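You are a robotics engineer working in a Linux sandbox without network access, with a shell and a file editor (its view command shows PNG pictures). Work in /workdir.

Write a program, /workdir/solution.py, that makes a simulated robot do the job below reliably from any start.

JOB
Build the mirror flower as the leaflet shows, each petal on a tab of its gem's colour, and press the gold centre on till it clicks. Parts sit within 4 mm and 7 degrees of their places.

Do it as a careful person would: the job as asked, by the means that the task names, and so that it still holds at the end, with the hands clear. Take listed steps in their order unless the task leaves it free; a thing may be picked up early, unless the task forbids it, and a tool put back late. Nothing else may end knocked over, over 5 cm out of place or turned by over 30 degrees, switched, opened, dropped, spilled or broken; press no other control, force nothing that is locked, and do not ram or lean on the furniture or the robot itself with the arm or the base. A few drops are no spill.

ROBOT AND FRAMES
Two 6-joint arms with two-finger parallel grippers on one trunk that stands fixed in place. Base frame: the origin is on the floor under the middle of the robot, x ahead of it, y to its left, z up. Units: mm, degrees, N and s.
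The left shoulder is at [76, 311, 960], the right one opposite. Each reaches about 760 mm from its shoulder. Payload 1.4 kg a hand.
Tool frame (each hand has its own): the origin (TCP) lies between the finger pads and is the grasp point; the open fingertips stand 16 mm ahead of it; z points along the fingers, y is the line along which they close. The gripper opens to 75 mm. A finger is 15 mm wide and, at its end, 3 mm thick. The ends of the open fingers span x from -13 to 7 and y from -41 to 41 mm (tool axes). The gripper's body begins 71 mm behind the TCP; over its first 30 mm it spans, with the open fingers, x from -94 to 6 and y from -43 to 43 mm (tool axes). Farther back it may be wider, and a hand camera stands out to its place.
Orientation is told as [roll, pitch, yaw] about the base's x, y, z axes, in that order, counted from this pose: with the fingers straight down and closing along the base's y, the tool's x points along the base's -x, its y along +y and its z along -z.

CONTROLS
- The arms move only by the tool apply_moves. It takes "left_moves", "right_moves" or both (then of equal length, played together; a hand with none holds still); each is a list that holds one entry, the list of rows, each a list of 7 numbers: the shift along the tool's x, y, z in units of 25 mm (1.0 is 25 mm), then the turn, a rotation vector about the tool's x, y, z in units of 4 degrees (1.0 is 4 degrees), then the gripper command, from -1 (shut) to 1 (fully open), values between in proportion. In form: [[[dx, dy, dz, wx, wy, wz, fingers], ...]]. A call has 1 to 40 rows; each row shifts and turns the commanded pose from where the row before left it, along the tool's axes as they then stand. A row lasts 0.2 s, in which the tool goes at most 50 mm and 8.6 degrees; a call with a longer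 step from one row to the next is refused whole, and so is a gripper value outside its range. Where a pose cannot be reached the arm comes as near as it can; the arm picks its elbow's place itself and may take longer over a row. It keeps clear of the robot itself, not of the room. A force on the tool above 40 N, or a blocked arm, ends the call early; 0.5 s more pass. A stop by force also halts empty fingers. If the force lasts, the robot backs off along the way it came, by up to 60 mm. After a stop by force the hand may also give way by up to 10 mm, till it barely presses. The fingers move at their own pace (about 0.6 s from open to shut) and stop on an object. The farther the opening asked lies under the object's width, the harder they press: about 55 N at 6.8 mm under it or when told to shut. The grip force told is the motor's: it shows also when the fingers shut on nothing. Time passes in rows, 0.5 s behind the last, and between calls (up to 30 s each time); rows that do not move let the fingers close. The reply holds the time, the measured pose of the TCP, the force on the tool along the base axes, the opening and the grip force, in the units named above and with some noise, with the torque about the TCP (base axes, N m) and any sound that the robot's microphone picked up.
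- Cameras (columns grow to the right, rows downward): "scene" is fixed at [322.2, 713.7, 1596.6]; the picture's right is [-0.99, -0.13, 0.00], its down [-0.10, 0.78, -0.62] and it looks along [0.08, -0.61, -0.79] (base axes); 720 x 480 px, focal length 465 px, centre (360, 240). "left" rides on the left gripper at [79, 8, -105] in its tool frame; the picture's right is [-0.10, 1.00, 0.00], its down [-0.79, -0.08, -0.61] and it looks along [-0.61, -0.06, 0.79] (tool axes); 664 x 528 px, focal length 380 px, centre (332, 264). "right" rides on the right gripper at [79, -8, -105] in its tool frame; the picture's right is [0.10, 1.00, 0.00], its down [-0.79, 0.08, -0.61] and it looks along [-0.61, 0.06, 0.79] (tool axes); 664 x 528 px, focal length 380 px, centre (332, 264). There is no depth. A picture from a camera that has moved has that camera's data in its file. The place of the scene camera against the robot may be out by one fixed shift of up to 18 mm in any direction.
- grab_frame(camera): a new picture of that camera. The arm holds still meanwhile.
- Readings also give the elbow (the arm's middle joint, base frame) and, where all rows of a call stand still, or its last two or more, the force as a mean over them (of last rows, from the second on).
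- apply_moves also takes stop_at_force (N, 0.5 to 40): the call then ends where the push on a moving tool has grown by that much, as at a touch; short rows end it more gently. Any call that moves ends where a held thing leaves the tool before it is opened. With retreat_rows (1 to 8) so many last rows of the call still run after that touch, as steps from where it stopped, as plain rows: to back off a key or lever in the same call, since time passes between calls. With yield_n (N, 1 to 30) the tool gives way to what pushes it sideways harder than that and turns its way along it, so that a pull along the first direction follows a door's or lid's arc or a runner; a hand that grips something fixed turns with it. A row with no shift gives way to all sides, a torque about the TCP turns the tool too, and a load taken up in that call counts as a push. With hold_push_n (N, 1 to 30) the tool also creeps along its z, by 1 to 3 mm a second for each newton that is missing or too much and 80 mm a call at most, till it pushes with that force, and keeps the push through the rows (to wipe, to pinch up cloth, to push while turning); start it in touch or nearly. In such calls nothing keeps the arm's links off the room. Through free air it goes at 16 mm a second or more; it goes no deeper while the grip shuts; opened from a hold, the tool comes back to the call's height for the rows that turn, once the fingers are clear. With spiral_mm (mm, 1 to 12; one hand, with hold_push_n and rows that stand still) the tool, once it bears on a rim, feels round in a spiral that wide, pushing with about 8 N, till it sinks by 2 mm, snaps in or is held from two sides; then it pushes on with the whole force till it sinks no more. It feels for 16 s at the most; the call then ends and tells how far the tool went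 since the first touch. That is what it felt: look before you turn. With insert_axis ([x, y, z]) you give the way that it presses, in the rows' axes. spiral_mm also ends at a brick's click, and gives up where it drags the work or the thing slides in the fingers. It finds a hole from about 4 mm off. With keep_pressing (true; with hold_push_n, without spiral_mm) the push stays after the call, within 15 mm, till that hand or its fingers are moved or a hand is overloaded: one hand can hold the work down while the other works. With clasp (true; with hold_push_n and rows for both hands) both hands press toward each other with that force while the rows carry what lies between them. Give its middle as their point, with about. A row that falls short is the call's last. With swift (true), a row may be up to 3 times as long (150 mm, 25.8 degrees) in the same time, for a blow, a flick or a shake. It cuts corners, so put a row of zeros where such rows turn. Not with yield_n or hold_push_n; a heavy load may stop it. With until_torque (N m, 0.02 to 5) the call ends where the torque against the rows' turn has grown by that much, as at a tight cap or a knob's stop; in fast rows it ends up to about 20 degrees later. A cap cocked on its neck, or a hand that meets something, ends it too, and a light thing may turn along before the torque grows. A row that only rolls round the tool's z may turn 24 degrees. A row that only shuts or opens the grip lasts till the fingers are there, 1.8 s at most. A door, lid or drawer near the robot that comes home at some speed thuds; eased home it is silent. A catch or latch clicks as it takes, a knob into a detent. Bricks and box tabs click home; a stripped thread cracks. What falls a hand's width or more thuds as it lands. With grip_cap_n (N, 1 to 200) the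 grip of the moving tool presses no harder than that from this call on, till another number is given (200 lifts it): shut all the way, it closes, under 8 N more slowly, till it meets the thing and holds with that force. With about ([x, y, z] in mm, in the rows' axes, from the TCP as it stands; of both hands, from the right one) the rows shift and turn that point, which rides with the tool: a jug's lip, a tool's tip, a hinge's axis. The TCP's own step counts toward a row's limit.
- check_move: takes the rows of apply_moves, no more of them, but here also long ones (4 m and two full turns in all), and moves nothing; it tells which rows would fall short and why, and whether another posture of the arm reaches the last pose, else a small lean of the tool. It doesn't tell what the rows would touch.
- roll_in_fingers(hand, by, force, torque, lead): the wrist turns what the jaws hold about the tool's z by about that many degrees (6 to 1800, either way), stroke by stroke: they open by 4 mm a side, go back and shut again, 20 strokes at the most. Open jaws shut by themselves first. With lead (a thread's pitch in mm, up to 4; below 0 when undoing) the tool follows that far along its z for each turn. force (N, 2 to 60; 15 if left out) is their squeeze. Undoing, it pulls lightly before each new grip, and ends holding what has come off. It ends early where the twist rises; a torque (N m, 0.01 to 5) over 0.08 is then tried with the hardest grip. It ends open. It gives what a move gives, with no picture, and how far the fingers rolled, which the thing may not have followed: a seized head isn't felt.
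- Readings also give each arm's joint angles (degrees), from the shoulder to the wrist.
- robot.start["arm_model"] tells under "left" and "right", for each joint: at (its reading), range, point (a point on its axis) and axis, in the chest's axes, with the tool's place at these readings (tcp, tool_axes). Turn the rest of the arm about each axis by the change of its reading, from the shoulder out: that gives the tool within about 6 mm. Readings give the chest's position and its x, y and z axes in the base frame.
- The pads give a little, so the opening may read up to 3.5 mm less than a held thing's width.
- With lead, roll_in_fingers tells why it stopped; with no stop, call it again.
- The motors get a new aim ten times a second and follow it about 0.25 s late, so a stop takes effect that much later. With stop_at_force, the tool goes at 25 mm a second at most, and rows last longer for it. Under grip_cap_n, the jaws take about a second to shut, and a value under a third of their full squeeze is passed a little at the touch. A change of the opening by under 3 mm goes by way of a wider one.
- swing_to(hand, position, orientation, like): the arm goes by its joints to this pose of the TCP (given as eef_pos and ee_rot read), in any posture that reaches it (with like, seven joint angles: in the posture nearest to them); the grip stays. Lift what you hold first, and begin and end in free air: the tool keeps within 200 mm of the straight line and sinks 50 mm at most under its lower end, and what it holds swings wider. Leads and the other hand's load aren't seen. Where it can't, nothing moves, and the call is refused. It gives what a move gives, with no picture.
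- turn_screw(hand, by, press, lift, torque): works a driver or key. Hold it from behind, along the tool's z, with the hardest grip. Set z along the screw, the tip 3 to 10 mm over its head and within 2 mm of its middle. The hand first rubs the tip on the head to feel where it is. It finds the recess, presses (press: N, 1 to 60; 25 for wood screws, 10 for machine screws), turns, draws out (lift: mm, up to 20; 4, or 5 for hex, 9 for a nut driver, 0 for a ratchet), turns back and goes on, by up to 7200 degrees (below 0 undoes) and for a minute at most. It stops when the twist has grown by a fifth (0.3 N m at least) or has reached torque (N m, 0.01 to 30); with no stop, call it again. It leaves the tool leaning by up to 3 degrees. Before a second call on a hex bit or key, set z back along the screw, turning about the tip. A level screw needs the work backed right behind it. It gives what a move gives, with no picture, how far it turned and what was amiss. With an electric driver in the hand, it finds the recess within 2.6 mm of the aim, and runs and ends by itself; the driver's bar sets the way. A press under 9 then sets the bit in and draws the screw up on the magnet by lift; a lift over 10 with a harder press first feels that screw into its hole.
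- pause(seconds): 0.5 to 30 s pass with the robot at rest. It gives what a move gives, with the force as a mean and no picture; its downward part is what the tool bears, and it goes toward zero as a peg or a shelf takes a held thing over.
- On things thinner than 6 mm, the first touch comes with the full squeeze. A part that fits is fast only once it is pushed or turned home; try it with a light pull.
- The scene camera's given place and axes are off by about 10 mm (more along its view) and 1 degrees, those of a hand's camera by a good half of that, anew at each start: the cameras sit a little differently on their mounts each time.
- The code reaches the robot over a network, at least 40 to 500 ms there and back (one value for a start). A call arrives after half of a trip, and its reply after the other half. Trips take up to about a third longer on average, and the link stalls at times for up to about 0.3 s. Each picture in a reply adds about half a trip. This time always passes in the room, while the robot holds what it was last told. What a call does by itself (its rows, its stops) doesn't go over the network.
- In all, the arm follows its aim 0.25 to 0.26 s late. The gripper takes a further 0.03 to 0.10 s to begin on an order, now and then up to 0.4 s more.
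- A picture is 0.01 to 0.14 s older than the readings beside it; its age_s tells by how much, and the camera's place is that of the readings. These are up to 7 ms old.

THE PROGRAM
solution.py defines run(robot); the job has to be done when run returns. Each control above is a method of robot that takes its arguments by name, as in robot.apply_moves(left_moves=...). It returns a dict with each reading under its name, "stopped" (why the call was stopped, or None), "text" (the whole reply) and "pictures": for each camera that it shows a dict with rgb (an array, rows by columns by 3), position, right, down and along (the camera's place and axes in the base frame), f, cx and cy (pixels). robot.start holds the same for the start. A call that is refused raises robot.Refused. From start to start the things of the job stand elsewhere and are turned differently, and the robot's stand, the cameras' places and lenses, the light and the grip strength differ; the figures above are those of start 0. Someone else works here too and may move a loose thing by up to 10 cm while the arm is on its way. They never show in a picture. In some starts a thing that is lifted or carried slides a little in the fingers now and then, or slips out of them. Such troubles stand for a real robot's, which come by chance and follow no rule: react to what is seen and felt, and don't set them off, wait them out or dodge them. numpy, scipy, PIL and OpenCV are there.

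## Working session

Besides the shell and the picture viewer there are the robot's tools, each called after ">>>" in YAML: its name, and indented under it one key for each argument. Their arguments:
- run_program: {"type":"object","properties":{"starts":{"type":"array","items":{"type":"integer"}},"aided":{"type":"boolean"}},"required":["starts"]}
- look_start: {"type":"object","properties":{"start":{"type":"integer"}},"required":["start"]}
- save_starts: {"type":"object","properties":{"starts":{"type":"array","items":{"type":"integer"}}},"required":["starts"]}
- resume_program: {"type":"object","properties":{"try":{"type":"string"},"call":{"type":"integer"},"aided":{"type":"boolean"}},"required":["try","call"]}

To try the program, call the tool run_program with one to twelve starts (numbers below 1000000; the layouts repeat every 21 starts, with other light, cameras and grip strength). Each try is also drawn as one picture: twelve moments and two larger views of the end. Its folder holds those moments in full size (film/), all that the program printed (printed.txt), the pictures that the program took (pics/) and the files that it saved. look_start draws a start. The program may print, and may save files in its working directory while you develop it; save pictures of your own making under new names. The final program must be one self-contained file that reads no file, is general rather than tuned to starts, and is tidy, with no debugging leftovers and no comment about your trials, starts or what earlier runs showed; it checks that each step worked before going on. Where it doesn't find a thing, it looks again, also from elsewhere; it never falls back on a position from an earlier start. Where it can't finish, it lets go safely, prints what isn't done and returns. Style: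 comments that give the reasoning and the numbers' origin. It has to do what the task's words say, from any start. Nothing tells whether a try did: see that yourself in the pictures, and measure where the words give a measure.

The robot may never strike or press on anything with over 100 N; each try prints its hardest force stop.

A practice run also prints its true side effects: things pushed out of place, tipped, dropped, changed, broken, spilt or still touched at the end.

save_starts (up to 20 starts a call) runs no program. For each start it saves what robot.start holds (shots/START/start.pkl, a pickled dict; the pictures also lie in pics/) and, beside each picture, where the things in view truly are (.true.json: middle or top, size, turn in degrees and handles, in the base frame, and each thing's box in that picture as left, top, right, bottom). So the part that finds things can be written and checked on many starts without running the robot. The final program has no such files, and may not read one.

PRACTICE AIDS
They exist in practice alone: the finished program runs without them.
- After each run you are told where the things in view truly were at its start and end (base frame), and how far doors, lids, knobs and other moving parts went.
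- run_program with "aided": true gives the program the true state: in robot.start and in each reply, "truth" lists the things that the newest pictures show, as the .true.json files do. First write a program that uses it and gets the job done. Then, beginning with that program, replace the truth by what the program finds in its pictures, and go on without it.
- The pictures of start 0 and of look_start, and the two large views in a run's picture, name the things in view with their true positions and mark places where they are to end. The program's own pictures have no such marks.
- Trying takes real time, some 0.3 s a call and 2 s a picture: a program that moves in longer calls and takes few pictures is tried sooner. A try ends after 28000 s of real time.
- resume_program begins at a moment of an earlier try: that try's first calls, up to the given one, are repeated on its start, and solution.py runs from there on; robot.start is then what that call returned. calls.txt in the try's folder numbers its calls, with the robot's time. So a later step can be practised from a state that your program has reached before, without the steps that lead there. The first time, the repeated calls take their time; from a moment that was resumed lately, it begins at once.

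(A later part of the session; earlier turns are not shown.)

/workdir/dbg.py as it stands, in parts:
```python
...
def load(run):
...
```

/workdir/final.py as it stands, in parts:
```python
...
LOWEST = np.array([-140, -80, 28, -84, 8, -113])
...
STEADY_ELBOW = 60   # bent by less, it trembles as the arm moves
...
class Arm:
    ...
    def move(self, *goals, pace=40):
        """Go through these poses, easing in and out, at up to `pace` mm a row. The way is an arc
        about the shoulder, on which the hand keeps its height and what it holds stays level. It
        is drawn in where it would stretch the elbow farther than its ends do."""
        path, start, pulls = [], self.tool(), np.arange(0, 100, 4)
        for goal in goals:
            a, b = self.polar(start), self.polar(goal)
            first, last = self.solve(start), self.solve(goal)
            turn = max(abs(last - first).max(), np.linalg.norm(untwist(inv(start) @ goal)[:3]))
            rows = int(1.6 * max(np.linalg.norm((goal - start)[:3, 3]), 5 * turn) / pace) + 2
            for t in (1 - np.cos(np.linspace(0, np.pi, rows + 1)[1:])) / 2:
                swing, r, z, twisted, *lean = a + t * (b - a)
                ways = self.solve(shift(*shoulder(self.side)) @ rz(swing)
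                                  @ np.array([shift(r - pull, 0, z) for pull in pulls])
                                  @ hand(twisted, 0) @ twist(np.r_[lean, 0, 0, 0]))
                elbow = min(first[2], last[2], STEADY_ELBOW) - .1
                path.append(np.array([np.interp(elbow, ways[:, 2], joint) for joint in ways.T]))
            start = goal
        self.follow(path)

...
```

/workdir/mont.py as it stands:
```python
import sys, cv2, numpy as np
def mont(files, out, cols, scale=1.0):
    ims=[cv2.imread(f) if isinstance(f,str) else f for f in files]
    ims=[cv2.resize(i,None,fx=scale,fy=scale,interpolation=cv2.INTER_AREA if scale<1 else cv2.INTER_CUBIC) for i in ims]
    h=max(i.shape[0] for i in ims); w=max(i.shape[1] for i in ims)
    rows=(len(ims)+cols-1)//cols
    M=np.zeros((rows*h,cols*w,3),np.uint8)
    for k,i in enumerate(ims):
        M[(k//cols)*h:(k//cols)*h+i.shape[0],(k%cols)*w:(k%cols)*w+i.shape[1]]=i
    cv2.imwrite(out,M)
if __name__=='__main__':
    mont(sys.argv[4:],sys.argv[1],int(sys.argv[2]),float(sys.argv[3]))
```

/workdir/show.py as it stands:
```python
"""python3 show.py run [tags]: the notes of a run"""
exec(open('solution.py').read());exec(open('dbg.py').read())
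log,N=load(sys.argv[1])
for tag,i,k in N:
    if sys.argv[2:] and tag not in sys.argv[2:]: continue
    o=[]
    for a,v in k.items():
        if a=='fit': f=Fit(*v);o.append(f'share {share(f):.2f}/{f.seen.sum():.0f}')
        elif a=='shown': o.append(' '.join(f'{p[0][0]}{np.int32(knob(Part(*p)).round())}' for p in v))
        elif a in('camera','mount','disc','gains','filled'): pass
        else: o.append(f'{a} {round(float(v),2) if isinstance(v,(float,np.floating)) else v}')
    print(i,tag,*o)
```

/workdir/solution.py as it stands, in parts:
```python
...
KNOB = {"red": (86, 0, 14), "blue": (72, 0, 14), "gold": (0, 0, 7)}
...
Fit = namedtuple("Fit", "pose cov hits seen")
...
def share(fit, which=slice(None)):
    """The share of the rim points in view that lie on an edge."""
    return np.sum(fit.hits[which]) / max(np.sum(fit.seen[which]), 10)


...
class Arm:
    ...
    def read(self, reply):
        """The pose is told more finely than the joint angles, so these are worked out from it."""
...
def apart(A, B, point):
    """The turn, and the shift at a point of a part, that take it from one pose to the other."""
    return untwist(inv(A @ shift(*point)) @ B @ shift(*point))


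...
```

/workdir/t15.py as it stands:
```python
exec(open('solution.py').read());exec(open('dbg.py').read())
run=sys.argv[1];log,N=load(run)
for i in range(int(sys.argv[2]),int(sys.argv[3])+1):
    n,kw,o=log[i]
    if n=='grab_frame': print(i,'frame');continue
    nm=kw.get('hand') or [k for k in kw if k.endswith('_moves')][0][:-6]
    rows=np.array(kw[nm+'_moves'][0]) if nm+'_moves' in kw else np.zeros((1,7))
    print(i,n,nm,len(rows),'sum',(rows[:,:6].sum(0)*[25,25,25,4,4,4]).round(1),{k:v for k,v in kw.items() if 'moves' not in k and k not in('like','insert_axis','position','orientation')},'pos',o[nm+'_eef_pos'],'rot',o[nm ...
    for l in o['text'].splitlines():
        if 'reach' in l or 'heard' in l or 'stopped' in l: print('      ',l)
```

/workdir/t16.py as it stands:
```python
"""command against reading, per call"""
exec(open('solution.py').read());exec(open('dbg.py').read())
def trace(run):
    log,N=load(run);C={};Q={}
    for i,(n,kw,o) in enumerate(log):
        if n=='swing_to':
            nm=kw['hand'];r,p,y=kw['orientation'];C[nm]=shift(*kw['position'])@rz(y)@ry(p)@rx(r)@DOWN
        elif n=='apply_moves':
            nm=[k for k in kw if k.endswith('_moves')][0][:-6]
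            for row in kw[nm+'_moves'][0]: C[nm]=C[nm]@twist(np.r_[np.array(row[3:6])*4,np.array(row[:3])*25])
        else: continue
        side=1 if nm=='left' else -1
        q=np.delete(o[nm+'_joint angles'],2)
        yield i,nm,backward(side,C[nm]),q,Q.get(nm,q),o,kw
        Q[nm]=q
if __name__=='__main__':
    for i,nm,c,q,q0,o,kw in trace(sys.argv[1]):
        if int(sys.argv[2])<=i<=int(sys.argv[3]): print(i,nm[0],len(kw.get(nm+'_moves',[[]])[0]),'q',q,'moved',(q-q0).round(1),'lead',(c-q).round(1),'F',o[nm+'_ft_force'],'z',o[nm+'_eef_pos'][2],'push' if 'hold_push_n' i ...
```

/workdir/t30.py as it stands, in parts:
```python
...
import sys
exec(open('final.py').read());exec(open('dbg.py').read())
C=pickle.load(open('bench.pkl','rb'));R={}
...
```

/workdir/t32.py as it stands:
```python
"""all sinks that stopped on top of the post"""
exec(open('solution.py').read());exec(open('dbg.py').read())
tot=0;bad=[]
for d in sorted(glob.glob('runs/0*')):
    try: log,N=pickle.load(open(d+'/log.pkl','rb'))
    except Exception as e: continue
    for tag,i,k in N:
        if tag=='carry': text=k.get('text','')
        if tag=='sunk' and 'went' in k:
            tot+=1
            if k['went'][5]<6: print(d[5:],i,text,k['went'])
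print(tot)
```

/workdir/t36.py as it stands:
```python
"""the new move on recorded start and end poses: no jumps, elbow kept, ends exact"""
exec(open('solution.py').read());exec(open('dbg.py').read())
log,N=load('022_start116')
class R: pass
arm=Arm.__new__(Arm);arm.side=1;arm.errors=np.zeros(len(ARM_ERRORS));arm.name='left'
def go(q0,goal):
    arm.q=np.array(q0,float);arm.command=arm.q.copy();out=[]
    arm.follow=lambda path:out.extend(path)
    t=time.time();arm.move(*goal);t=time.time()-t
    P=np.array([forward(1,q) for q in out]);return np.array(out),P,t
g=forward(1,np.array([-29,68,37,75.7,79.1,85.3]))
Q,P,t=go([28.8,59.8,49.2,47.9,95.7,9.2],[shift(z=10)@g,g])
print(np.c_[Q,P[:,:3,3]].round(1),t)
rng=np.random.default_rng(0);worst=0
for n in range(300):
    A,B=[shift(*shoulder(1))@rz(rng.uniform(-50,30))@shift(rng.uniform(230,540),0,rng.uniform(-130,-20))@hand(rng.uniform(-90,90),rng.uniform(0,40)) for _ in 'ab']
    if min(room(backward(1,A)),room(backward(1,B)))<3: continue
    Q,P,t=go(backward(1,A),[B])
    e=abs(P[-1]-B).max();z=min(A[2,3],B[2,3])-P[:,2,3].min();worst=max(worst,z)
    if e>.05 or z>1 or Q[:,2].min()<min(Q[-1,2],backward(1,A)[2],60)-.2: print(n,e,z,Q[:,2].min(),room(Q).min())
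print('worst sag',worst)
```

View /workdir/v.png

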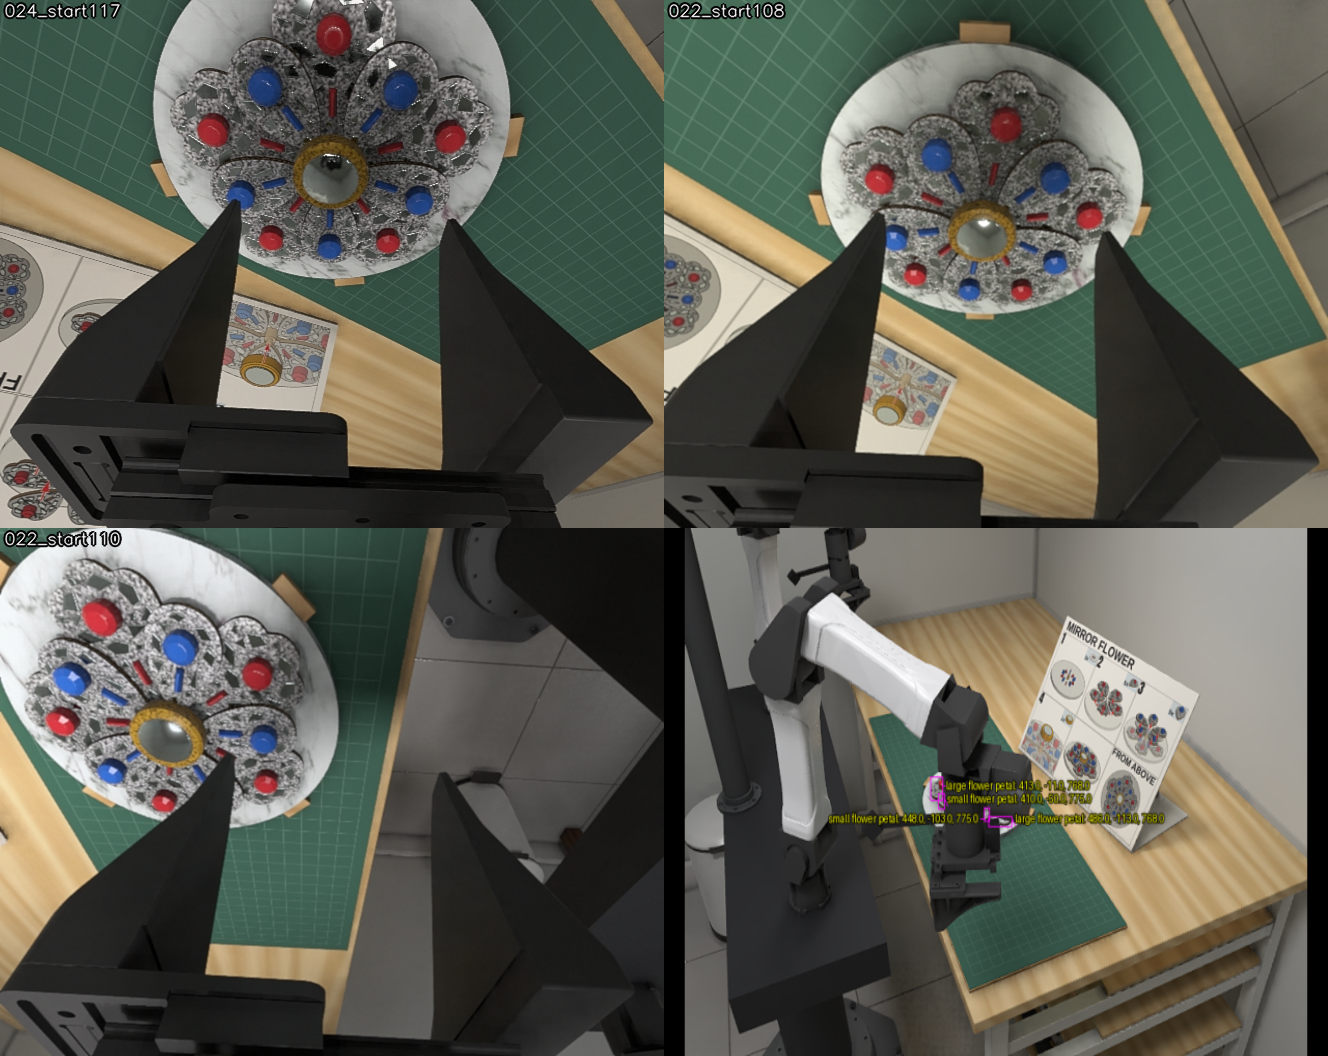

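```bash
cd /workdir; python3 t32.py | grep ^024; cat > t37.py <<'E'
"""slides in the fingers: the held pose from look to look"""
exec(open('solution.py').read());exec(open('dbg.py').read())
for d in sorted(sum((glob.glob(f'runs/{a}*') for a in sys.argv[1:]),[])):
    log,N=pickle.load(open(d+'/log.pkl','rb'));prev=None;out=[]
    for t,i,k in N:
        if t=='carry': prev=None;text=k['text']
        if t=='held':
            if prev is not None:
                a=apart(prev,k['held'],KNOB[k['kind']])
                if k['kind']=='gold': a[2]=0
                if abs(a[:3]).max()>2.5 or abs(a[3:]).max()>1.5: out.append(f'   {i} {text} {a.round(1)} share {share(Fit(*k["fit"])):.2f}')
            prev=k['held']
    el=[(i,a,o[a+'_joint angles'][3]) for i,(_,_,o) in enumerate(log) if 'left_joint angles' in o for a in('left','right') if o[a+'_joint angles'][3]<28]
    print(d[5:],el,*out,sep='\n' if out else ' ')
E
python3 t37.py 022 024
```

```text
024_start119 194 right blue [ 561.57 -253.34  765.96] -> 1 turn -15 lean 40 tilt 10/1 [-0.17  0.34 -0.43 -1.94 -0.88 -1.  ]
024_start121 52 left red [403.65 229.04 763.96] -> 4 turn 75 lean 0 tilt 0/1 [-0.67  0.21  0.17  1.16 -1.51  0.56]
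022_start105 []
022_start106 [(267, 'right', 21.3), (273, 'right', 21.0), (279, 'right', 18.9), (284, 'right', 23.6), (285, 'right', 18.7), (286, 'right', 26.7), (287, 'right', 27.5), (288, 'right', 27.5)]
022_start107 [(112, 'right', 26.9)]
022_start108 []
022_start109 []
022_start110 [(126, 'left', 25.8)]
022_start111 []
022_start112 []
022_start113 []
022_start114 []
022_start115 [(142, 'right', 22.0)]
022_start116 [(122, 'left', 27.6)]
024_start117 [(110, 'right', 26.0)]
024_start118 [(103, 'right', 27.9), (105, 'right', 25.8)]
024_start119 []
024_start120 []
024_start121 []
024_start122
[]
   264 right gold [ 472.75 -368.63  759.47] -> 10 turn -105 lean 0 tilt 0/1 [ 0.1  0.5  0.   0.2  0.3 -2.5] share 0.62
024_start123 []
024_start124 []
024_start125 []
024_start126
[]
   126 left red [515.89 445.52 766.42] -> 8 turn 15 lean 30 tilt 0/7 [ 1.8 -7.2  0.3 -0.4  0.  -1.2] share 0.77
024_start127 []
024_start128 []
```

```bash
cd /workdir; python3 t16.py 024_start118 98 110 | cut -c1-200; python3 show.py 024_start118 carry pick | head -14| cut -c1-150; python3 t16.py 024_start117 105 114 | cut -c1-200;  python3 show.py 024_start117 carry | head -7| cut -c1-150; python3 t16.py 024_start126 112 132 | cut -c1-200; python3 show.py 024_start126 held sunk | sed -n '/^12[0-9]/,+1p' | grep -v '^ ' | cut -c1-100; python3 t15.py 024_start126 118 130 | cut -c1-200
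```

```text
98 r 3 q [  61.5   67.2   36.8   74.4   87.2 -106.8] moved [ 0.   0.   0.  -0.4  0.   0. ] lead [ 0.2 -0.2  1.2 -1.4 -0.9 -0.8] F [4.3, 7.0, 0.4] z 820.0 
100 r 9 q [  60.8   70.8   37.2   72.8   87.9 -106.8] moved [-0.7  3.6  0.4 -1.6  0.7  0. ] lead [-0.4  1.5  0.1 -1.1  1.3 -0.7] F [-3.2, -4.0, 2.7] z 786.1 
101 r 8 q [  60.8   71.7   38.8   70.3   88.2 -106.8] moved [ 0.   0.9  1.6 -2.5  0.3  0. ] lead [-0.3  1.5  1.2 -1.7  1.  -0.7] F [-3.5, -4.0, 4.7] z 771.6 
102 r 3 q [  60.8   71.6   38.9   70.2   88.4 -106.9] moved [ 0.  -0.1  0.1 -0.1  0.2 -0.1] lead [-0.3  1.6  1.1 -1.6  0.8 -0.6] F [1.6, 4.6, 5.3] z 772.3 
103 r 9 q [  60.8   72.1   27.9   81.2   88.4 -107. ] moved [  0.    0.5 -11.   11.    0.   -0.1] lead [-0.3 -0.9  0.1  1.   0.8 -0.5] F [-1.4, -0.2, -0.7] z 815.8 
105 r 40 q [29.9 71.  25.8 82.4 89.6 28.7] moved [-30.9  -1.1  -2.1   1.2   1.2 135.7] lead [-0.3 -3.4  2.2  0.3  0.9  1.3] F [8.5, 5.1, -2.3] z 836.0 
106 r 26 q [ 15.5  49.3  74.2  57.3  90.1 100.3] moved [-14.4 -21.7  48.4 -25.1   0.5  71.6] lead [-0.4  1.5  0.8 -1.1  0.8  0.7] F [0.1, 0.6, 2.9] z 806.0 
108 r 7 q [ 15.5  50.   75.7  55.1  89.4 100.2] moved [ 0.   0.7  1.5 -2.2 -0.7 -0.1] lead [-0.1  1.7  0.5 -1.  -1.1 -0.7] F [-1.2, -0.1, 3.1] z 795.5 
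109 r 4 q [ 15.5  50.2  75.7  55.1  88.9 100.5] moved [ 0.   0.2  0.   0.  -0.5  0.3] lead [-0.1  1.5  0.5 -1.  -0.4  0.3] F [-1.4, 0.4, 2.5] z 794.4 
110 r 4 q [ 15.5  50.2  75.7  55.1  89.3 100.8] moved [0.  0.  0.  0.  0.4 0.3] lead [-0.1  1.5  0.5 -1.   0.5  0.1] F [-3.4, -0.7, 3.3] z 793.8 
39 carry text left red [361.14 378.69 763.78] -> 4 turn 75 lean 0 tilt 0/6
45 pick ok True
60 carry text left red [399.86 241.15 760.32] -> 2 turn -45 lean 20 tilt 0/1
66 pick ok True
76 carry text left red [540.15 173.36 765.56] -> 6 turn 45 lean 20 tilt 0/0
82 pick ok True
95 carry text right red [349.76 149.15 762.07] -> 8 turn -15 lean 0 tilt 0/1
103 pick ok True
118 carry text left red [551.81 340.08 766.1 ] -> None turn 15 lean 10 tilt 0/0
125 pick ok True
130 carry text right red [363.83 153.02 767.63] -> 0 turn 15 lean 25 tilt 0/0
137 pick ok True
152 carry text right blue [ 350.75 -448.61  765.13] -> 5 turn -45 lean 0 tilt 0/1
161 pick ok True
105 r 8 q [  62.3   69.6   38.2   72.4   92.7 -100.2] moved [ 0.1  1.5  2.2 -3.2  0.9 -0.1] lead [ 0.5  1.9  0.6 -1.1  1.  -1.1] F [0.3, -0.8, 2.6] z 795.5 
106 r 9 q [  62.4   70.8   39.8   69.7   92.6 -100.5] moved [ 0.1  1.2  1.6 -2.7 -0.1 -0.3] lead [ 0.4  1.6  1.2 -1.5  0.2 -0.8] F [0.4, 0.2, 3.0] z 778.6 
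107 r 3 q [  62.4   70.9   39.8   69.7   92.7 -100.5] moved [0.  0.1 0.  0.  0.1 0. ] lead [ 0.4  1.5  1.2 -1.5  0.1 -0.8] F [-0.8, -3.8, 4.4] z 778.1 
108 r 9 q [  62.3   70.7   29.6   80.    92.7 -100.6] moved [ -0.1  -0.2 -10.2  10.3   0.   -0.1] lead [ 0.5 -1.1 -0.5  1.6  0.1 -0.6] F [3.4, 5.1, -2.3] z 824.1 
110 r 40 q [31.2 71.5 26.  84.9 92.5 35.3] moved [-31.1   0.8  -3.6   4.9  -0.2 135.9] lead [-0.4 -3.2  2.  -0.9 -1.   1. ] F [11.2, 7.4, -1.1] z 831.9 
111 r 26 q [ 16.5  50.4  72.2  59.4  91.9 106.3] moved [-14.7 -21.1  46.2 -25.5  -0.6  71. ] lead [-0.4  0.9  1.7 -2.1 -0.9  0.8] F [1.3, 0.4, 3.3] z 804.8 
113 r 8 q [ 17.   50.4  74.5  56.2  91.9 106.5] moved [ 0.5  0.   2.3 -3.2  0.   0.2] lead [ 0.4  0.3  1.2 -1.6 -0.   0.7] F [3.4, 0.0, 1.8] z 795.5 
37 carry text left red [434.44 402.53 762.75] -> 4 turn 75 lean 0 tilt 0/4
58 carry text left red [513.37 147.21 763.58] -> 2 turn -45 lean 20 tilt 0/1
76 carry text left red [603.02 285.67 765.22] -> 6 turn 75 lean 25 tilt 0/0
100 carry text right red [350.85 148.15 762.38] -> 8 turn -15 lean 0 tilt 0/1
119 carry text left red [401.78 238.95 769.09] -> None turn -15 lean 0 tilt 0/1
132 carry text right red [365.18 153.6  766.11] -> 0 turn 15 lean 25 tilt 0/0
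151 carry text right blue [ 386.93 -237.42  765.52] -> 5 turn -45 lean 0 tilt 0/1
113 l 21 q [32.7 58.7 64.4 25.4 97.1 15.4] moved [-0.1  1.2  1.2 -2.2  0.1  0.1] lead [-0.   2.   0.5  0.1 -0.1 -0. ] F [-1.2, 1.0, 4.7] z 787.0 
114 l 1 q [32.7 58.6 64.4 25.4 97.1 15.4] moved [ 0.  -0.1  0.   0.   0.   0. ] lead [-0.   1.   0.3 -0.  -0.1 -0.1] F [2.7, -1.1, 3.5] z 787.6 
115 l 3 q [32.7 58.5 64.4 25.4 97.1 15.4] moved [ 0.  -0.1  0.   0.   0.   0. ] lead [-0.   1.1  0.3 -0.  -0.1 -0.1] F [0.9, 1.1, 0.2] z 788.2 
116 l 8 q [32.7 54.9 61.4 32.4 97.1 15.3] moved [ 0.  -3.6 -3.   7.   0.  -0.1] lead [-0.  -1.9 -2.2  1.8 -0.1  0. ] F [-1.6, 1.5, -5.6] z 829.4 
118 l 26 q [-19.8  37.5  96.8  16.3  85.4  10. ] moved [-52.5 -17.4  35.4 -16.1 -11.7  -5.3] lead [-0.3  1.3  0.2 -0.3 -0.8 -0.6] F [0.9, -0.8, 4.3] z 811.2 
120 l 8 q [-20.4  41.1  96.8  12.6  85.4   9.3] moved [-0.6  3.6  0.  -3.7  0.  -0.7] lead [-0.4  1.4 -1.1 -0.4 -0.5 -0.9] F [-5.8, -2.7, 3.0] z 787.7 
121 l 8 q [-20.5  43.   97.5  10.2  85.6   9.1] moved [-0.1  1.9  0.7 -2.4  0.2 -0.2] lead [-0.3  1.7  0.7 -1.   0.5 -0.7] F [1.8, -0.3, 4.4] z 772.1 
122 l 3 q [-20.5  43.   97.6   9.8  85.7   9. ] moved [ 0.   0.   0.1 -0.4  0.1 -0.1] lead [-0.3  1.7  0.6 -0.6  0.4 -0.6] F [1.0, -0.7, 5.7] z 772.2 
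123 l 9 q [-20.4  37.3  95.2  18.7  85.7   9.1] moved [ 0.1 -5.7 -2.4  8.9  0.   0.1] lead [-0.4 -2.2 -1.7  1.2  0.4 -0.7] F [-0.8, -1.0, -4.3] z 818.6 
125 l 30 q [ 40.   57.8  59.8  31.   79.3 -13.6] moved [ 60.4  20.5 -35.4  12.3  -6.4 -22.7] lead [ 0.3  1.6  0.6 -0.7 -0.9 -0.7] F [1.1, 0.2, 4.4] z 813.5 
127 l 26 q [ 40.7  68.3  39.2  48.5  81.9 -14.2] moved [  0.7  10.5 -20.6  17.5   2.6  -0.6] lead [ 0.4  2.  -2.1  1.4  0.9 -0.7] F [-12.7, 11.9, -0.1] z 804.9 
128 l 4 q [ 40.7  68.5  38.7  47.5  81.6 -14.2] moved [ 0.   0.2 -0.5 -1.  -0.3  0. ] lead [ 0.4  1.8 -1.6  0.  -0.4 -0.7] F [-12.6, 11.5, -0.2] z 806.5 
129 l 4 q [ 40.7  68.5  38.7  47.7  81.6 -14.2] moved [0.  0.  0.  0.2 0.  0. ] lead [ 0.4  1.8 -1.6  1.3 -0.4 -0.7] F [-13.1, 12.2, -0.4] z 806.1 
130 l 4 q [ 40.7  69.   37.7  48.9  81.7 -14.3] moved [ 0.   0.5 -1.   1.2  0.1 -0.1] lead [ 0.4  1.3 -0.6  0.2  0.5 -0.6] F [-12.3, 11.5, 0.2] z 805.7 
132 l 21 q [ 40.6  69.6  40.   46.5  81.7 -14.2] moved [-0.1  0.6  2.3 -2.4  0.   0.1] lead [-0.1  2.2  0.4 -0.  -0.  -0. ] F [-2.8, 2.5, 4.9] z 789.2 
124 held kind red share 0.85/261 held [[ -0.83  -0.22  -0.5   81.45]
126 held kind red share 0.77/283 held [[-0.89 -0.23 -0.39 85.69]
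118 apply_moves left 26 sum [ 21.7 471.8  -4.5 -17.    2.1 -38.6] {} pos [516.2, 442.2, 811.2] rot [-10.0, -28.1, 31.2] F [0.9, -0.8, 4.3] w 40.1 q [-19.8  37.5  96.8  16.3  85.4  10. ]
119 frame
120 apply_moves left 8 sum [-4.1  9.  21.6 -0.4 -1.6  0.6] {} pos [518.9, 449.1, 787.7] rot [-9.7, -28.3, 31.0] F [-5.8, -2.7, 3.0] w 40.1 q [-20.4  41.1  96.8  12.6  85.4   9.3]
121 apply_moves left 8 sum [22.1  8.1 16.7 -1.4  1.5 -0.1] {} pos [517.5, 449.6, 772.1] rot [-9.4, -28.2, 30.8] F [1.8, -0.3, 4.4] w 40.1 q [-20.5  43.   97.5  10.2  85.6   9.1]
122 apply_moves left 3 sum [0. 0. 0. 0. 0. 0.] {} pos [518.6, 450.8, 772.2] rot [-9.3, -28.5, 30.8] F [1.0, -0.7, 5.7] w 19.0 q [-20.5  43.   97.6   9.8  85.7   9. ]
123 apply_moves left 9 sum [-53.9 -12.7 -68.4   0.5  -3.5   0.2] {} pos [515.1, 449.1, 818.6] rot [-9.2, -27.8, 30.7] F [-0.8, -1.0, -4.3] w 19.0 q [-20.4  37.3  95.2  18.7  85.7   9.1]
124 frame
125 apply_moves left 30 sum [ -38.  -543.9  139.8   35.9    7.6   76.1] {} pos [488.5, -85.9, 813.5] rot [-2.1, -32.9, -55.9] F [1.1, 0.2, 4.4] w 19.0 q [ 40.   57.8  59.8  31.   79.3 -13.6]
126 frame
127 apply_moves left 26 sum [ 0.4  5.6  1.5 -2.1  8.1  0.1] {} pos [488.5, -84.7, 804.9] rot [-1.6, -25.2, -56.2] F [-12.7, 11.9, -0.1] w 19.0 q [ 40.7  68.3  39.2  48.5  81.9 -14.2]
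128 apply_moves left 4 sum [-11.1  -1.7   1.5   0.9  -2.7   0.3] {} pos [492.2, -89.2, 806.5] rot [-1.5, -26.5, -56.4] F [-12.6, 11.5, -0.2] w 19.0 q [ 40.7  68.5  38.7  47.5  81.6 -14.2]
129 apply_moves left 4 sum [ 5.8 -1.8 -1.3  0.4  1.4 -0.2] {} pos [491.4, -88.9, 806.1] rot [-1.6, -26.3, -56.4] F [-13.1, 12.2, -0.4] w 19.0 q [ 40.7  68.5  38.7  47.7  81.6 -14.2]
130 apply_moves left 4 sum [ 1.2  2.7 -0.5 -0.9  0.4 -0. ] {} pos [490.0, -87.2, 805.7] rot [-1.6, -25.6, -56.4] F [-12.3, 11.5, 0.2] w 19.0 q [ 40.7  69.   37.7  48.9  81.7 -14.3]
```

```bash
cd /workdir; python3 - <<'E'
s=open('final.py').read()
def rep(a,b):
    global s
    assert s.count(a)==1,a
    s=s.replace(a,b)
rep('''                elbow = min(first[2], last[2], STEADY_ELBOW) - .1
''','')
rep('''            rows = int(1.6 * max(np.linalg.norm((goal - start)[:3, 3]), 5 * turn) / pace) + 2
''','''            rows = int(1.6 * max(np.linalg.norm((goal - start)[:3, 3]), 5 * turn) / pace) + 2
            elbow = np.clip(min(first[2], last[2]), LOWEST[2] + 3, STEADY_ELBOW)
''')
rep("is drawn in where it would stretch the elbow farther than its ends do.","is drawn in where it would stretch the elbow more than its ends do, or to its limit.")
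open('final.py','w').write(s)
E
awk 'length>100{print FILENAME": "FNR}' final.py; cat final.py src/dev2.py > solution.py; python3 t36.py | tail -5
```

```text
 [-28.8  68.   34.7  78.   79.2  85.1 542.7 481.  834.5]
 [-29.   68.   34.7  78.   79.1  85.3 542.7 482.4 834.5]
 [-29.   68.   35.9  76.8  79.1  85.3 542.7 482.4 829.5]
 [-29.   68.   37.   75.7  79.1  85.3 542.7 482.4 824.5]] 0.026759624481201172
worst sag 3.410605131648481e-13
```

>>> run_program:
  starts: [129,130,131,132,133,134,135,136,137,140,161,182]

```text
start 129: the program ran to its end; ended at 594 s after 288 calls; force stops 0; side effects: none; picture: runs/025_start129/film.png
truly, at the start (base frame, mm): large flower petal middle [388.0, 497.0, 755.0], turned -153.0 degrees; large flower petal middle [380.0, 333.0, 758.0], turned -90.0 degrees; large flower petal middle [369.0, 244.0, 758.0], turned 90.0 degrees; large flower petal middle [566.0, 464.0, 758.0], turned -114.0 degrees; large flower petal middle [549.0, 277.0, 758.0], turned -100.0 degrees; small flower petal middle [313.0, -204.0, 758.0], turned -10.0 degrees; small flower petal middle [432.0, -224.0, 758.0], turned -105.0 degrees; small flower petal middle [581.0, -385.0, 756.0], turned -31.0 degrees; small flower petal middle [523.0, -259.0, 758.0], turned -4.0 degrees; small flower petal middle [621.0, -252.0, 758.0], turned -94.0 degrees; gold flower centre middle [462.0, -358.0, 755.0], turned -78.0 degrees
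truly, at the end (base frame, mm): large flower petal middle [412.0, 12.0, 768.0], turned 127.0 degrees; large flower petal middle [485.0, 113.0, 768.0], turned -17.0 degrees; large flower petal middle [412.0, 89.0, 768.0], turned 54.0 degrees; large flower petal middle [485.0, -12.0, 768.0], turned -162.0 degrees; large flower petal middle [530.0, 50.0, 768.0], turned -91.0 degrees; small flower petal middle [448.0, -2.0, 775.0], turned 162.0 degrees; small flower petal middle [510.0, 19.0, 775.0], turned -125.0 degrees; small flower petal middle [510.0, 84.0, 775.0], turned -54.0 degrees; gold flower centre middle [465.0, 51.0, 780.0], turned 13.0 degrees
The flower is built.
calls 289 real 644 cpu 58

start 130: the program ran to its end; ended at 691 s after 297 calls; force stops 0; side effects: none; picture: runs/025_start130/film.png
truly, at the start (base frame, mm): large flower petal middle [385.0, 292.0, 758.0], turned -3.0 degrees; large flower petal middle [431.0, 183.0, 758.0], turned -90.0 degrees; large flower petal middle [419.0, 94.0, 758.0], turned 90.0 degrees; large flower petal middle [599.0, 296.0, 758.0], turned 135.0 degrees; large flower petal middle [553.0, 112.0, 758.0], turned 25.0 degrees; small flower petal middle [415.0, -291.0, 758.0], turned -86.0 degrees; small flower petal middle [367.0, -386.0, 758.0], turned -128.0 degrees; small flower petal middle [504.0, -478.0, 758.0], turned 95.0 degrees; small flower petal middle [535.0, -292.0, 758.0], turned 117.0 degrees; small flower petal middle [565.0, -383.0, 758.0], turned -90.0 degrees; gold flower centre middle [627.0, -528.0, 753.0], turned 75.0 degrees
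truly, at the end (base frame, mm): large flower petal middle [461.0, -61.0, 768.0], turned 54.0 degrees; large flower petal middle [580.0, -100.0, 768.0], turned -89.0 degrees; large flower petal middle [534.0, -162.0, 768.0], turned -163.0 degrees; large flower petal middle [461.0, -138.0, 768.0], turned 125.0 degrees; large flower petal middle [535.0, -38.0, 768.0], turned -18.0 degrees; small flower petal middle [497.0, -47.0, 775.0], turned 18.0 degrees; small flower petal middle [459.0, -100.0, 775.0], turned 91.0 degrees; small flower petal middle [559.0, -132.0, 775.0], turned -126.0 degrees; small flower petal middle [497.0, -153.0, 775.0], turned 161.0 degrees; small flower petal middle [560.0, -67.0, 775.0], turned -55.0 degrees; gold flower centre middle [515.0, -100.0, 780.0], turned 77.0 degrees
The flower is built.
calls 298 real 739 cpu 74

start 131: the program ran to its end; ended at 650 s after 297 calls; force stops 0; side effects: none; picture: runs/025_start131/film.png
truly, at the start (base frame, mm): large flower petal middle [454.0, 454.0, 758.0], turned -14.0 degrees; large flower petal middle [430.0, 333.0, 758.0], turned -90.0 degrees; large flower petal middle [419.0, 244.0, 758.0], turned 90.0 degrees; large flower petal middle [637.0, 470.0, 758.0], turned -144.0 degrees; large flower petal middle [585.0, 272.0, 758.0], turned -96.0 degrees; small flower petal middle [443.0, -222.0, 758.0], turned -82.0 degrees; small flower petal middle [681.0, -287.0, 756.0], turned -79.0 degrees; small flower petal middle [469.0, -308.0, 758.0], turned 94.0 degrees; small flower petal middle [628.0, -144.0, 758.0], turned 75.0 degrees; small flower petal middle [565.0, -233.0, 758.0], turned -90.0 degrees; gold flower centre middle [416.0, -388.0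, 752.0], turned 63.0 degrees
truly, at the end (base frame, mm): large flower petal middle [464.0, 91.0, 768.0], turned 55.0 degrees; large flower petal middle [538.0, 115.0, 768.0], turned -18.0 degrees; large flower petal middle [465.0, 14.0, 768.0], turned 127.0 degrees; large flower petal middle [538.0, -9.0, 768.0], turned -161.0 degrees; large flower petal middle [583.0, 53.0, 768.0], turned -89.0 degrees; small flower petal middle [462.0, 52.0, 775.0], turned 91.0 degrees; small flower petal middle [500.0, 105.0, 775.0], turned 18.0 degrees; small flower petal middle [501.0, 0.0, 775.0], turned 162.0 degrees; small flower petal middle [562.0, 85.0, 775.0], turned -54.0 degrees; small flower petal middle [563.0, 20.0, 775.0], turned -125.0 degrees; gold flower centre middle [517.0, 52.0, 780.0], turned -173.0 degrees
The flower is built.
calls 298 real 664 cpu 55

start 132: the program ran to its end; ended at 645 s after 296 calls; force stops 0; side effects: none; picture: runs/025_start132/film.png
truly, at the start (base frame, mm): large flower petal middle [446.0, 554.0, 750.0], turned 27.0 degrees; large flower petal middle [380.0, 354.0, 758.0], turned 66.0 degrees; large flower petal middle [419.0, 244.0, 758.0], turned 90.0 degrees; large flower petal middle [615.0, 427.0, 758.0], turned 25.0 degrees; large flower petal middle [614.0, 271.0, 758.0], turned -163.0 degrees; small flower petal middle [415.0, -141.0, 758.0], turned -86.0 degrees; small flower petal middle [440.0, -226.0, 758.0], turned 85.0 degrees; small flower petal middle [421.0, -350.0, 758.0], turned -38.0 degrees; small flower petal middle [658.0, -258.0, 758.0], turned 165.0 degrees; small flower petal middle [554.0, -155.0, 758.0], turned -159.0 degrees; gold flower centre middle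 [531.0, -337.0, 755.0], turned 67.0 degrees
truly, at the end (base frame, mm): large flower petal middle [537.0, 115.0, 768.0], turned -18.0 degrees; large flower petal middle [464.0, 91.0, 768.0], turned 55.0 degrees; large flower petal middle [464.0, 14.0, 768.0], turned 126.0 degrees; large flower petal middle [583.0, 53.0, 768.0], turned -90.0 degrees; large flower petal middle [538.0, -10.0, 768.0], turned -162.0 degrees; small flower petal middle [562.0, 85.0, 775.0], turned -54.0 degrees; small flower petal middle [500.0, 106.0, 775.0], turned 18.0 degrees; small flower petal middle [462.0, 52.0, 775.0], turned 91.0 degrees; small flower petal middle [562.0, 21.0, 775.0], turned -124.0 degrees; small flower petal middle [500.0, 0.0, 775.0], turned 161.0 degrees; gold flower centre middle [517.0, 53.0, 780.0], turned -173.0 degrees
The flower is built.
calls 297 real 688 cpu 52

start 133: the program ran to its end; ended at 763 s after 312 calls; force stops 0; side effects: none; picture: runs/025_start133/film.png
truly, at the start (base frame, mm): large flower petal middle [457.0, 349.0, 755.0], turned -168.0 degrees; large flower petal middle [431.0, 183.0, 758.0], turned -90.0 degrees; large flower petal middle [419.0, 94.0, 758.0], turned 90.0 degrees; large flower petal middle [576.0, 258.0, 758.0], turned 106.0 degrees; large flower petal middle [604.0, 112.0, 758.0], turned -169.0 degrees; small flower petal middle [457.0, -367.0, 758.0], turned -11.0 degrees; small flower petal middle [368.0, -383.0, 758.0], turned 160.0 degrees; small flower petal middle [675.0, -409.0, 757.0], turned 174.0 degrees; small flower petal middle [588.0, -295.0, 758.0], turned -54.0 degrees; small flower petal middle [439.0, -494.0, 758.0], turned -46.0 degrees; gold flower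 centre middle [544.0, -458.0, 755.0], turned 44.0 degrees; marble disc middle [517.0, -100.0, 765.0], turned -90.0 degrees; green project board middle [505.0, -100.0, 748.0], turned -90.0 degrees
truly, at the end (base frame, mm): large flower petal middle [462.0, -61.0, 768.0], turned 54.0 degrees; large flower petal middle [581.0, -99.0, 768.0], turned -89.0 degrees; large flower petal middle [536.0, -37.0, 768.0], turned -20.0 degrees; large flower petal middle [535.0, -162.0, 768.0], turned -161.0 degrees; large flower petal middle [462.0, -137.0, 768.0], turned 125.0 degrees; small flower petal middle [460.0, -99.0, 775.0], turned 89.0 degrees; small flower petal middle [498.0, -152.0, 775.0], turned 161.0 degrees; small flower petal middle [560.0, -132.0, 775.0], turned -126.0 degrees; small flower petal middle [560.0, -67.0, 775.0], turned -54.0 degrees; small flower petal middle [499.0, -47.0, 775.0], turned 18.0 degrees; gold flower centre middle [515.0, -99.0, 780.0], turned 74.0 degrees
The flower is built.
calls 313 real 751 cpu 79

start 134: the program ran to its end; ended at 589 s after 278 calls; force stops 0; side effects: none; picture: runs/025_start134/film.png
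truly, at the start (base frame, mm): large flower petal middle [386.0, 433.0, 756.0], turned -149.0 degrees; large flower petal middle [381.0, 283.0, 758.0], turned -90.0 degrees; large flower petal middle [369.0, 194.0, 758.0], turned 90.0 degrees; large flower petal middle [546.0, 422.0, 758.0], turned -172.0 degrees; large flower petal middle [510.0, 212.0, 758.0], turned 162.0 degrees; small flower petal middle [429.0, -197.0, 758.0], turned 81.0 degrees; small flower petal middle [390.0, -276.0, 758.0], turned 85.0 degrees; small flower petal middle [337.0, -362.0, 758.0], turned -104.0 degrees; small flower petal middle [581.0, -208.0, 758.0], turned -100.0 degrees; small flower petal middle [515.0, -283.0, 758.0], turned -90.0 degrees; gold flower centre middle [560.0, -406.0, 755.0], turned 139.0 degrees; marble disc middle [467.0, 0.0, 765.0], turned -90.0 degrees; green project board middle [455.0, 0.0, 748.0], turned -90.0 degrees
truly, at the end (base frame, mm): large flower petal middle [485.0, 63.0, 768.0], turned -17.0 degrees; large flower petal middle [531.0, 0.0, 768.0], turned -90.0 degrees; large flower petal middle [412.0, 39.0, 768.0], turned 54.0 degrees; large flower petal middle [486.0, -62.0, 768.0], turned -162.0 degrees; large flower petal middle [412.0, -38.0, 768.0], turned 125.0 degrees; small flower petal middle [410.0, 0.0, 775.0], turned 90.0 degrees; small flower petal middle [448.0, 52.0, 775.0], turned 18.0 degrees; small flower petal middle [448.0, -53.0, 775.0], turned 163.0 degrees; small flower petal middle [510.0, 33.0, 775.0], turned -54.0 degrees; small flower petal middle [510.0, -32.0, 775.0], turned -124.0 degrees; gold flower centre middle [465.0, 0.0, 780.0], turned -160.0 degrees
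The flower is built.
calls 279 real 671 cpu 58

start 135: the program ran to its end; ended at 732 s after 311 calls; force stops 0; side effects: none; picture: runs/025_start135/film.png
truly, at the start (base frame, mm): large flower petal middle [448.0, 487.0, 756.0], turned -82.0 degrees; large flower petal middle [380.0, 333.0, 758.0], turned -90.0 degrees; large flower petal middle [369.0, 244.0, 758.0], turned 90.0 degrees; large flower petal middle [607.0, 411.0, 758.0], turned -153.0 degrees; large flower petal middle [535.0, 272.0, 758.0], turned -96.0 degrees; small flower petal middle [365.0, -141.0, 758.0], turned -86.0 degrees; small flower petal middle [390.0, -226.0, 758.0], turned 85.0 degrees; small flower petal middle [399.0, -355.0, 758.0], turned 99.0 degrees; small flower petal middle [564.0, -143.0, 758.0], turned -2.0 degrees; small flower petal middle [619.0, -305.0, 758.0], turned 155.0 degrees; gold flower centre middle [453.0, -136.0, 755.0], turned 90.0 degrees; marble disc middle [467.0, 50.0, 765.0], turned -90.0 degrees; green project board middle [455.0, 50.0, 748.0], turned -90.0 degrees
truly, at the end (base frame, mm): large flower petal middle [413.0, 91.0, 768.0], turned 54.0 degrees; large flower petal middle [486.0, 115.0, 768.0], turned -17.0 degrees; large flower petal middle [413.0, 13.0, 768.0], turned 127.0 degrees; large flower petal middle [487.0, -10.0, 768.0], turned -161.0 degrees; large flower petal middle [532.0, 52.0, 768.0], turned -90.0 degrees; small flower petal middle [511.0, 85.0, 775.0], turned -53.0 degrees; small flower petal middle [411.0, 52.0, 775.0], turned 90.0 degrees; small flower petal middle [449.0, -1.0, 775.0], turned 162.0 degrees; small flower petal middle [449.0, 105.0, 775.0], turned 19.0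 degrees; small flower petal middle [512.0, 20.0, 775.0], turned -125.0 degrees; gold flower centre middle [467.0, 52.0, 780.0], turned 151.0 degrees
The flower is built.
calls 312 real 782 cpu 70

start 136: the program ran to its end; ended at 671 s after 322 calls; force stops 0; side effects: none; picture: runs/025_start136/film.png
truly, at the start (base frame, mm): large flower petal middle [381.0, 301.0, 758.0], turned -70.0 degrees; large flower petal middle [431.0, 183.0, 758.0], turned -90.0 degrees; large flower petal middle [419.0, 94.0, 758.0], turned 90.0 degrees; large flower petal middle [579.0, 326.0, 757.0], turned -65.0 degrees; large flower petal middle [619.0, 172.0, 758.0], turned 139.0 degrees; small flower petal middle [392.0, -331.0, 758.0], turned -175.0 degrees; small flower petal middle [430.0, -434.0, 758.0], turned -90.0 degrees; small flower petal middle [518.0, -522.0, 758.0], turned -133.0 degrees; small flower petal middle [683.0, -486.0, 756.0], turned 45.0 degrees; small flower petal middle [621.0, -384.0, 758.0], turned 69.0 degrees; gold flower centre middle [564.0, -291.0, 755.0], turned 39.0 degrees
truly, at the end (base frame, mm): large flower petal middle [463.0, -60.0, 768.0], turned 54.0 degrees; large flower petal middle [582.0, -98.0, 768.0], turned -88.0 degrees; large flower petal middle [537.0, -160.0, 768.0], turned -160.0 degrees; large flower petal middle [537.0, -36.0, 768.0], turned -18.0 degrees; large flower petal middle [463.0, -137.0, 768.0], turned 126.0 degrees; small flower petal middle [561.0, -131.0, 775.0], turned -125.0 degrees; small flower petal middle [461.0, -99.0, 775.0], turned 90.0 degrees; small flower petal middle [561.0, -65.0, 775.0], turned -54.0 degrees; small flower petal middle [500.0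, -151.0, 775.0], turned 164.0 degrees; small flower petal middle [499.0, -46.0, 775.0], turned 17.0 degrees; gold flower centre middle [516.0, -99.0, 780.0], turned 69.0 degrees
The flower is built.
calls 323 real 691 cpu 61

start 137: the program ran to its end; ended at 1677 s after 757 calls; force stops 0; side effects: none; picture: runs/025_start137/film.png
truly, at the start (base frame, mm): large flower petal middle [382.0, 559.0, 750.0], turned -134.0 degrees; large flower petal middle [382.0, 375.0, 758.0], turned -130.0 degrees; large flower petal middle [369.0, 244.0, 758.0], turned 90.0 degrees; large flower petal middle [566.0, 474.0, 757.0], turned 102.0 degrees; large flower petal middle [535.0, 272.0, 758.0], turned -96.0 degrees; small flower petal middle [425.0, -138.0, 758.0], turned -62.0 degrees; small flower petal middle [428.0, -291.0, 758.0], turned 170.0 degrees; small flower petal middle [326.0, -330.0, 758.0], turned 48.0 degrees; small flower petal middle [585.0, -130.0, 758.0], turned -78.0 degrees; small flower petal middle [618.0, -344.0, 758.0], turned 76.0 degrees; gold flower centre middle [318.0, -166.0, 755.0], turned -88.0 degrees; marble disc middle [467.0, 50.0, 765.0], turned -90.0 degrees; green project board middle [455.0, 50.0, 748.0], turned -90.0 degrees; flower leaflet middle [768.0, 146.0, 873.0], turned -95.0 degrees
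truly, at the end (base frame, mm): large flower petal middle [488.0, 116.0, 768.0], turned -18.0 degrees; large flower petal middle [478.0, -6.0, 780.0], turned -120.0 degrees; large flower petal middle [416.0, 13.0, 768.0], turned 128.0 degrees; large flower petal middle [414.0, 90.0, 768.0], turned 56.0 degrees; large flower petal middle [534.0, 55.0, 768.0], turned -86.0 degrees; small flower petal middle [449.0, 105.0, 775.0], turned 19.0 degrees; small flower petal middle [512.0, 86.0, 775.0], turned -52.0 degrees; small flower petal middle [412.0, 51.0, 775.0], turned 94.0 degrees; small flower petal middle [517.0, 19.0, 782.0], turned -126.0 degrees; small flower petal middle [618.0, -343.0, 758.0], turned 76.0 degrees; gold flower centre middle [318.0, -165.0, 755.0], turned -88.0 degrees
Trouble: a small petal won't go over its post
Gave up: 20 carries weren't enough
Not seen in place: 1 x small petal, 1 x gold centre
calls 758 real 1857 cpu 298

start 140: the program ran to its end; ended at 731 s after 351 calls; force stops 0; side effects: none; picture: runs/025_start140/film.png
truly, at the start (base frame, mm): large flower petal middle [526.0, 382.0, 756.0], turned 127.0 degrees; large flower petal middle [515.0, 253.0, 758.0], turned 7.0 degrees; large flower petal middle [519.0, 144.0, 758.0], turned 90.0 degrees; large flower petal middle [716.0, 321.0, 758.0], turned -102.0 degrees; large flower petal middle [668.0, 156.0, 758.0], turned 50.0 degrees; small flower petal middle [548.0, -244.0, 758.0], turned -100.0 degrees; small flower petal middle [540.0, -326.0, 758.0], turned 85.0 degrees; small flower petal middle [689.0, -449.0, 758.0], turned -149.0 degrees; small flower petal middle [576.0, -448.0, 758.0], turned 6.0 degrees; small flower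 petal middle [741.0, -330.0, 758.0], turned -101.0 degrees; gold flower centre middle [472.0, -491.0, 751.0], turned -146.0 degrees
truly, at the end (base frame, mm): large flower petal middle [564.0, -87.0, 768.0], turned 127.0 degrees; large flower petal middle [637.0, 14.0, 768.0], turned -18.0 degrees; large flower petal middle [637.0, -110.0, 768.0], turned -162.0 degrees; large flower petal middle [682.0, -48.0, 768.0], turned -90.0 degrees; large flower petal middle [564.0, -10.0, 768.0], turned 54.0 degrees; small flower petal middle [661.0, -16.0, 775.0], turned -54.0 degrees; small flower petal middle [600.0, -100.0, 775.0], turned 163.0 degrees; small flower petal middle [662.0, -80.0, 775.0], turned -124.0 degrees; small flower petal middle [561.0, -48.0, 775.0], turned 90.0 degrees; small flower petal middle [599.0, 5.0, 775.0], turned 18.0 degrees; gold flower centre middle [617.0, -48.0, 780.0], turned -23.0 degrees
The flower is built.
calls 352 real 763 cpu 78

start 161: the program ran to its end; ended at 798 s after 338 calls; force stops 0; side effects: none; picture: runs/025_start161/film.png
truly, at the start (base frame, mm): large flower petal middle [526.0, 382.0, 756.0], turned 127.0 degrees; large flower petal middle [515.0, 253.0, 758.0], turned 7.0 degrees; large flower petal middle [519.0, 144.0, 758.0], turned 90.0 degrees; large flower petal middle [716.0, 321.0, 758.0], turned -102.0 degrees; large flower petal middle [668.0, 156.0, 758.0], turned 50.0 degrees; small flower petal middle [548.0, -244.0, 758.0], turned -100.0 degrees; small flower petal middle [540.0, -326.0, 758.0], turned 85.0 degrees; small flower petal middle [689.0, -449.0, 758.0], turned -149.0 degrees; small flower petal middle [576.0, -448.0, 758.0], turned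 6.0 degrees; small flower petal middle [741.0, -330.0, 758.0], turned -101.0 degrees; gold flower centre middle [472.0, -491.0, 751.0], turned -146.0 degrees
truly, at the end (base frame, mm): large flower petal middle [563.0, -87.0, 768.0], turned 126.0 degrees; large flower petal middle [638.0, 13.0, 768.0], turned -19.0 degrees; large flower petal middle [637.0, -111.0, 768.0], turned -163.0 degrees; large flower petal middle [683.0, -49.0, 768.0], turned -90.0 degrees; large flower petal middle [565.0, -10.0, 768.0], turned 53.0 degrees; small flower petal middle [662.0, -17.0, 775.0], turned -54.0 degrees; small flower petal middle [600.0, -101.0, 775.0], turned 162.0 degrees; small flower petal middle [661.0, -82.0, 775.0], turned -125.0 degrees; small flower petal middle [561.0, -48.0, 775.0], turned 90.0 degrees; small flower petal middle [601.0, 3.0, 775.0], turned 17.0 degrees; gold flower centre middle [617.0, -49.0, 780.0], turned -24.0 degrees
The flower is built.
calls 339 real 749 cpu 67

start 182: the program ran to its end; ended at 765 s after 335 calls; force stops 0; side effects: none; picture: runs/025_start182/film.png
truly, at the start (base frame, mm): large flower petal middle [526.0, 382.0, 756.0], turned 127.0 degrees; large flower petal middle [515.0, 253.0, 758.0], turned 7.0 degrees; large flower petal middle [519.0, 144.0, 758.0], turned 90.0 degrees; large flower petal middle [716.0, 321.0, 758.0], turned -102.0 degrees; large flower petal middle [668.0, 156.0, 758.0], turned 50.0 degrees; small flower petal middle [548.0, -244.0, 758.0], turned -100.0 degrees; small flower petal middle [540.0, -326.0, 758.0], turned 85.0 degrees; small flower petal middle [689.0, -449.0, 758.0], turned -149.0 degrees; small flower petal middle [576.0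, -448.0, 758.0], turned 6.0 degrees; small flower petal middle [741.0, -330.0, 758.0], turned -101.0 degrees; gold flower centre middle [472.0, -491.0, 751.0], turned -146.0 degrees
truly, at the end (base frame, mm): large flower petal middle [562.0, -88.0, 768.0], turned 125.0 degrees; large flower petal middle [636.0, 13.0, 768.0], turned -20.0 degrees; large flower petal middle [635.0, -112.0, 768.0], turned -163.0 degrees; large flower petal middle [681.0, -49.0, 768.0], turned -89.0 degrees; large flower petal middle [562.0, -10.0, 768.0], turned 53.0 degrees; small flower petal middle [660.0, -17.0, 775.0], turned -54.0 degrees; small flower petal middle [598.0, -102.0, 775.0], turned 162.0 degrees; small flower petal middle [660.0, -82.0, 775.0], turned -125.0 degrees; small flower petal middle [560.0, -49.0, 775.0], turned 89.0 degrees; small flower petal middle [598.0, 3.0, 775.0], turned 18.0 degrees; gold flower centre middle [615.0, -49.0, 780.0], turned -28.0 degrees
The flower is built.
calls 336 real 746 cpu 76
```

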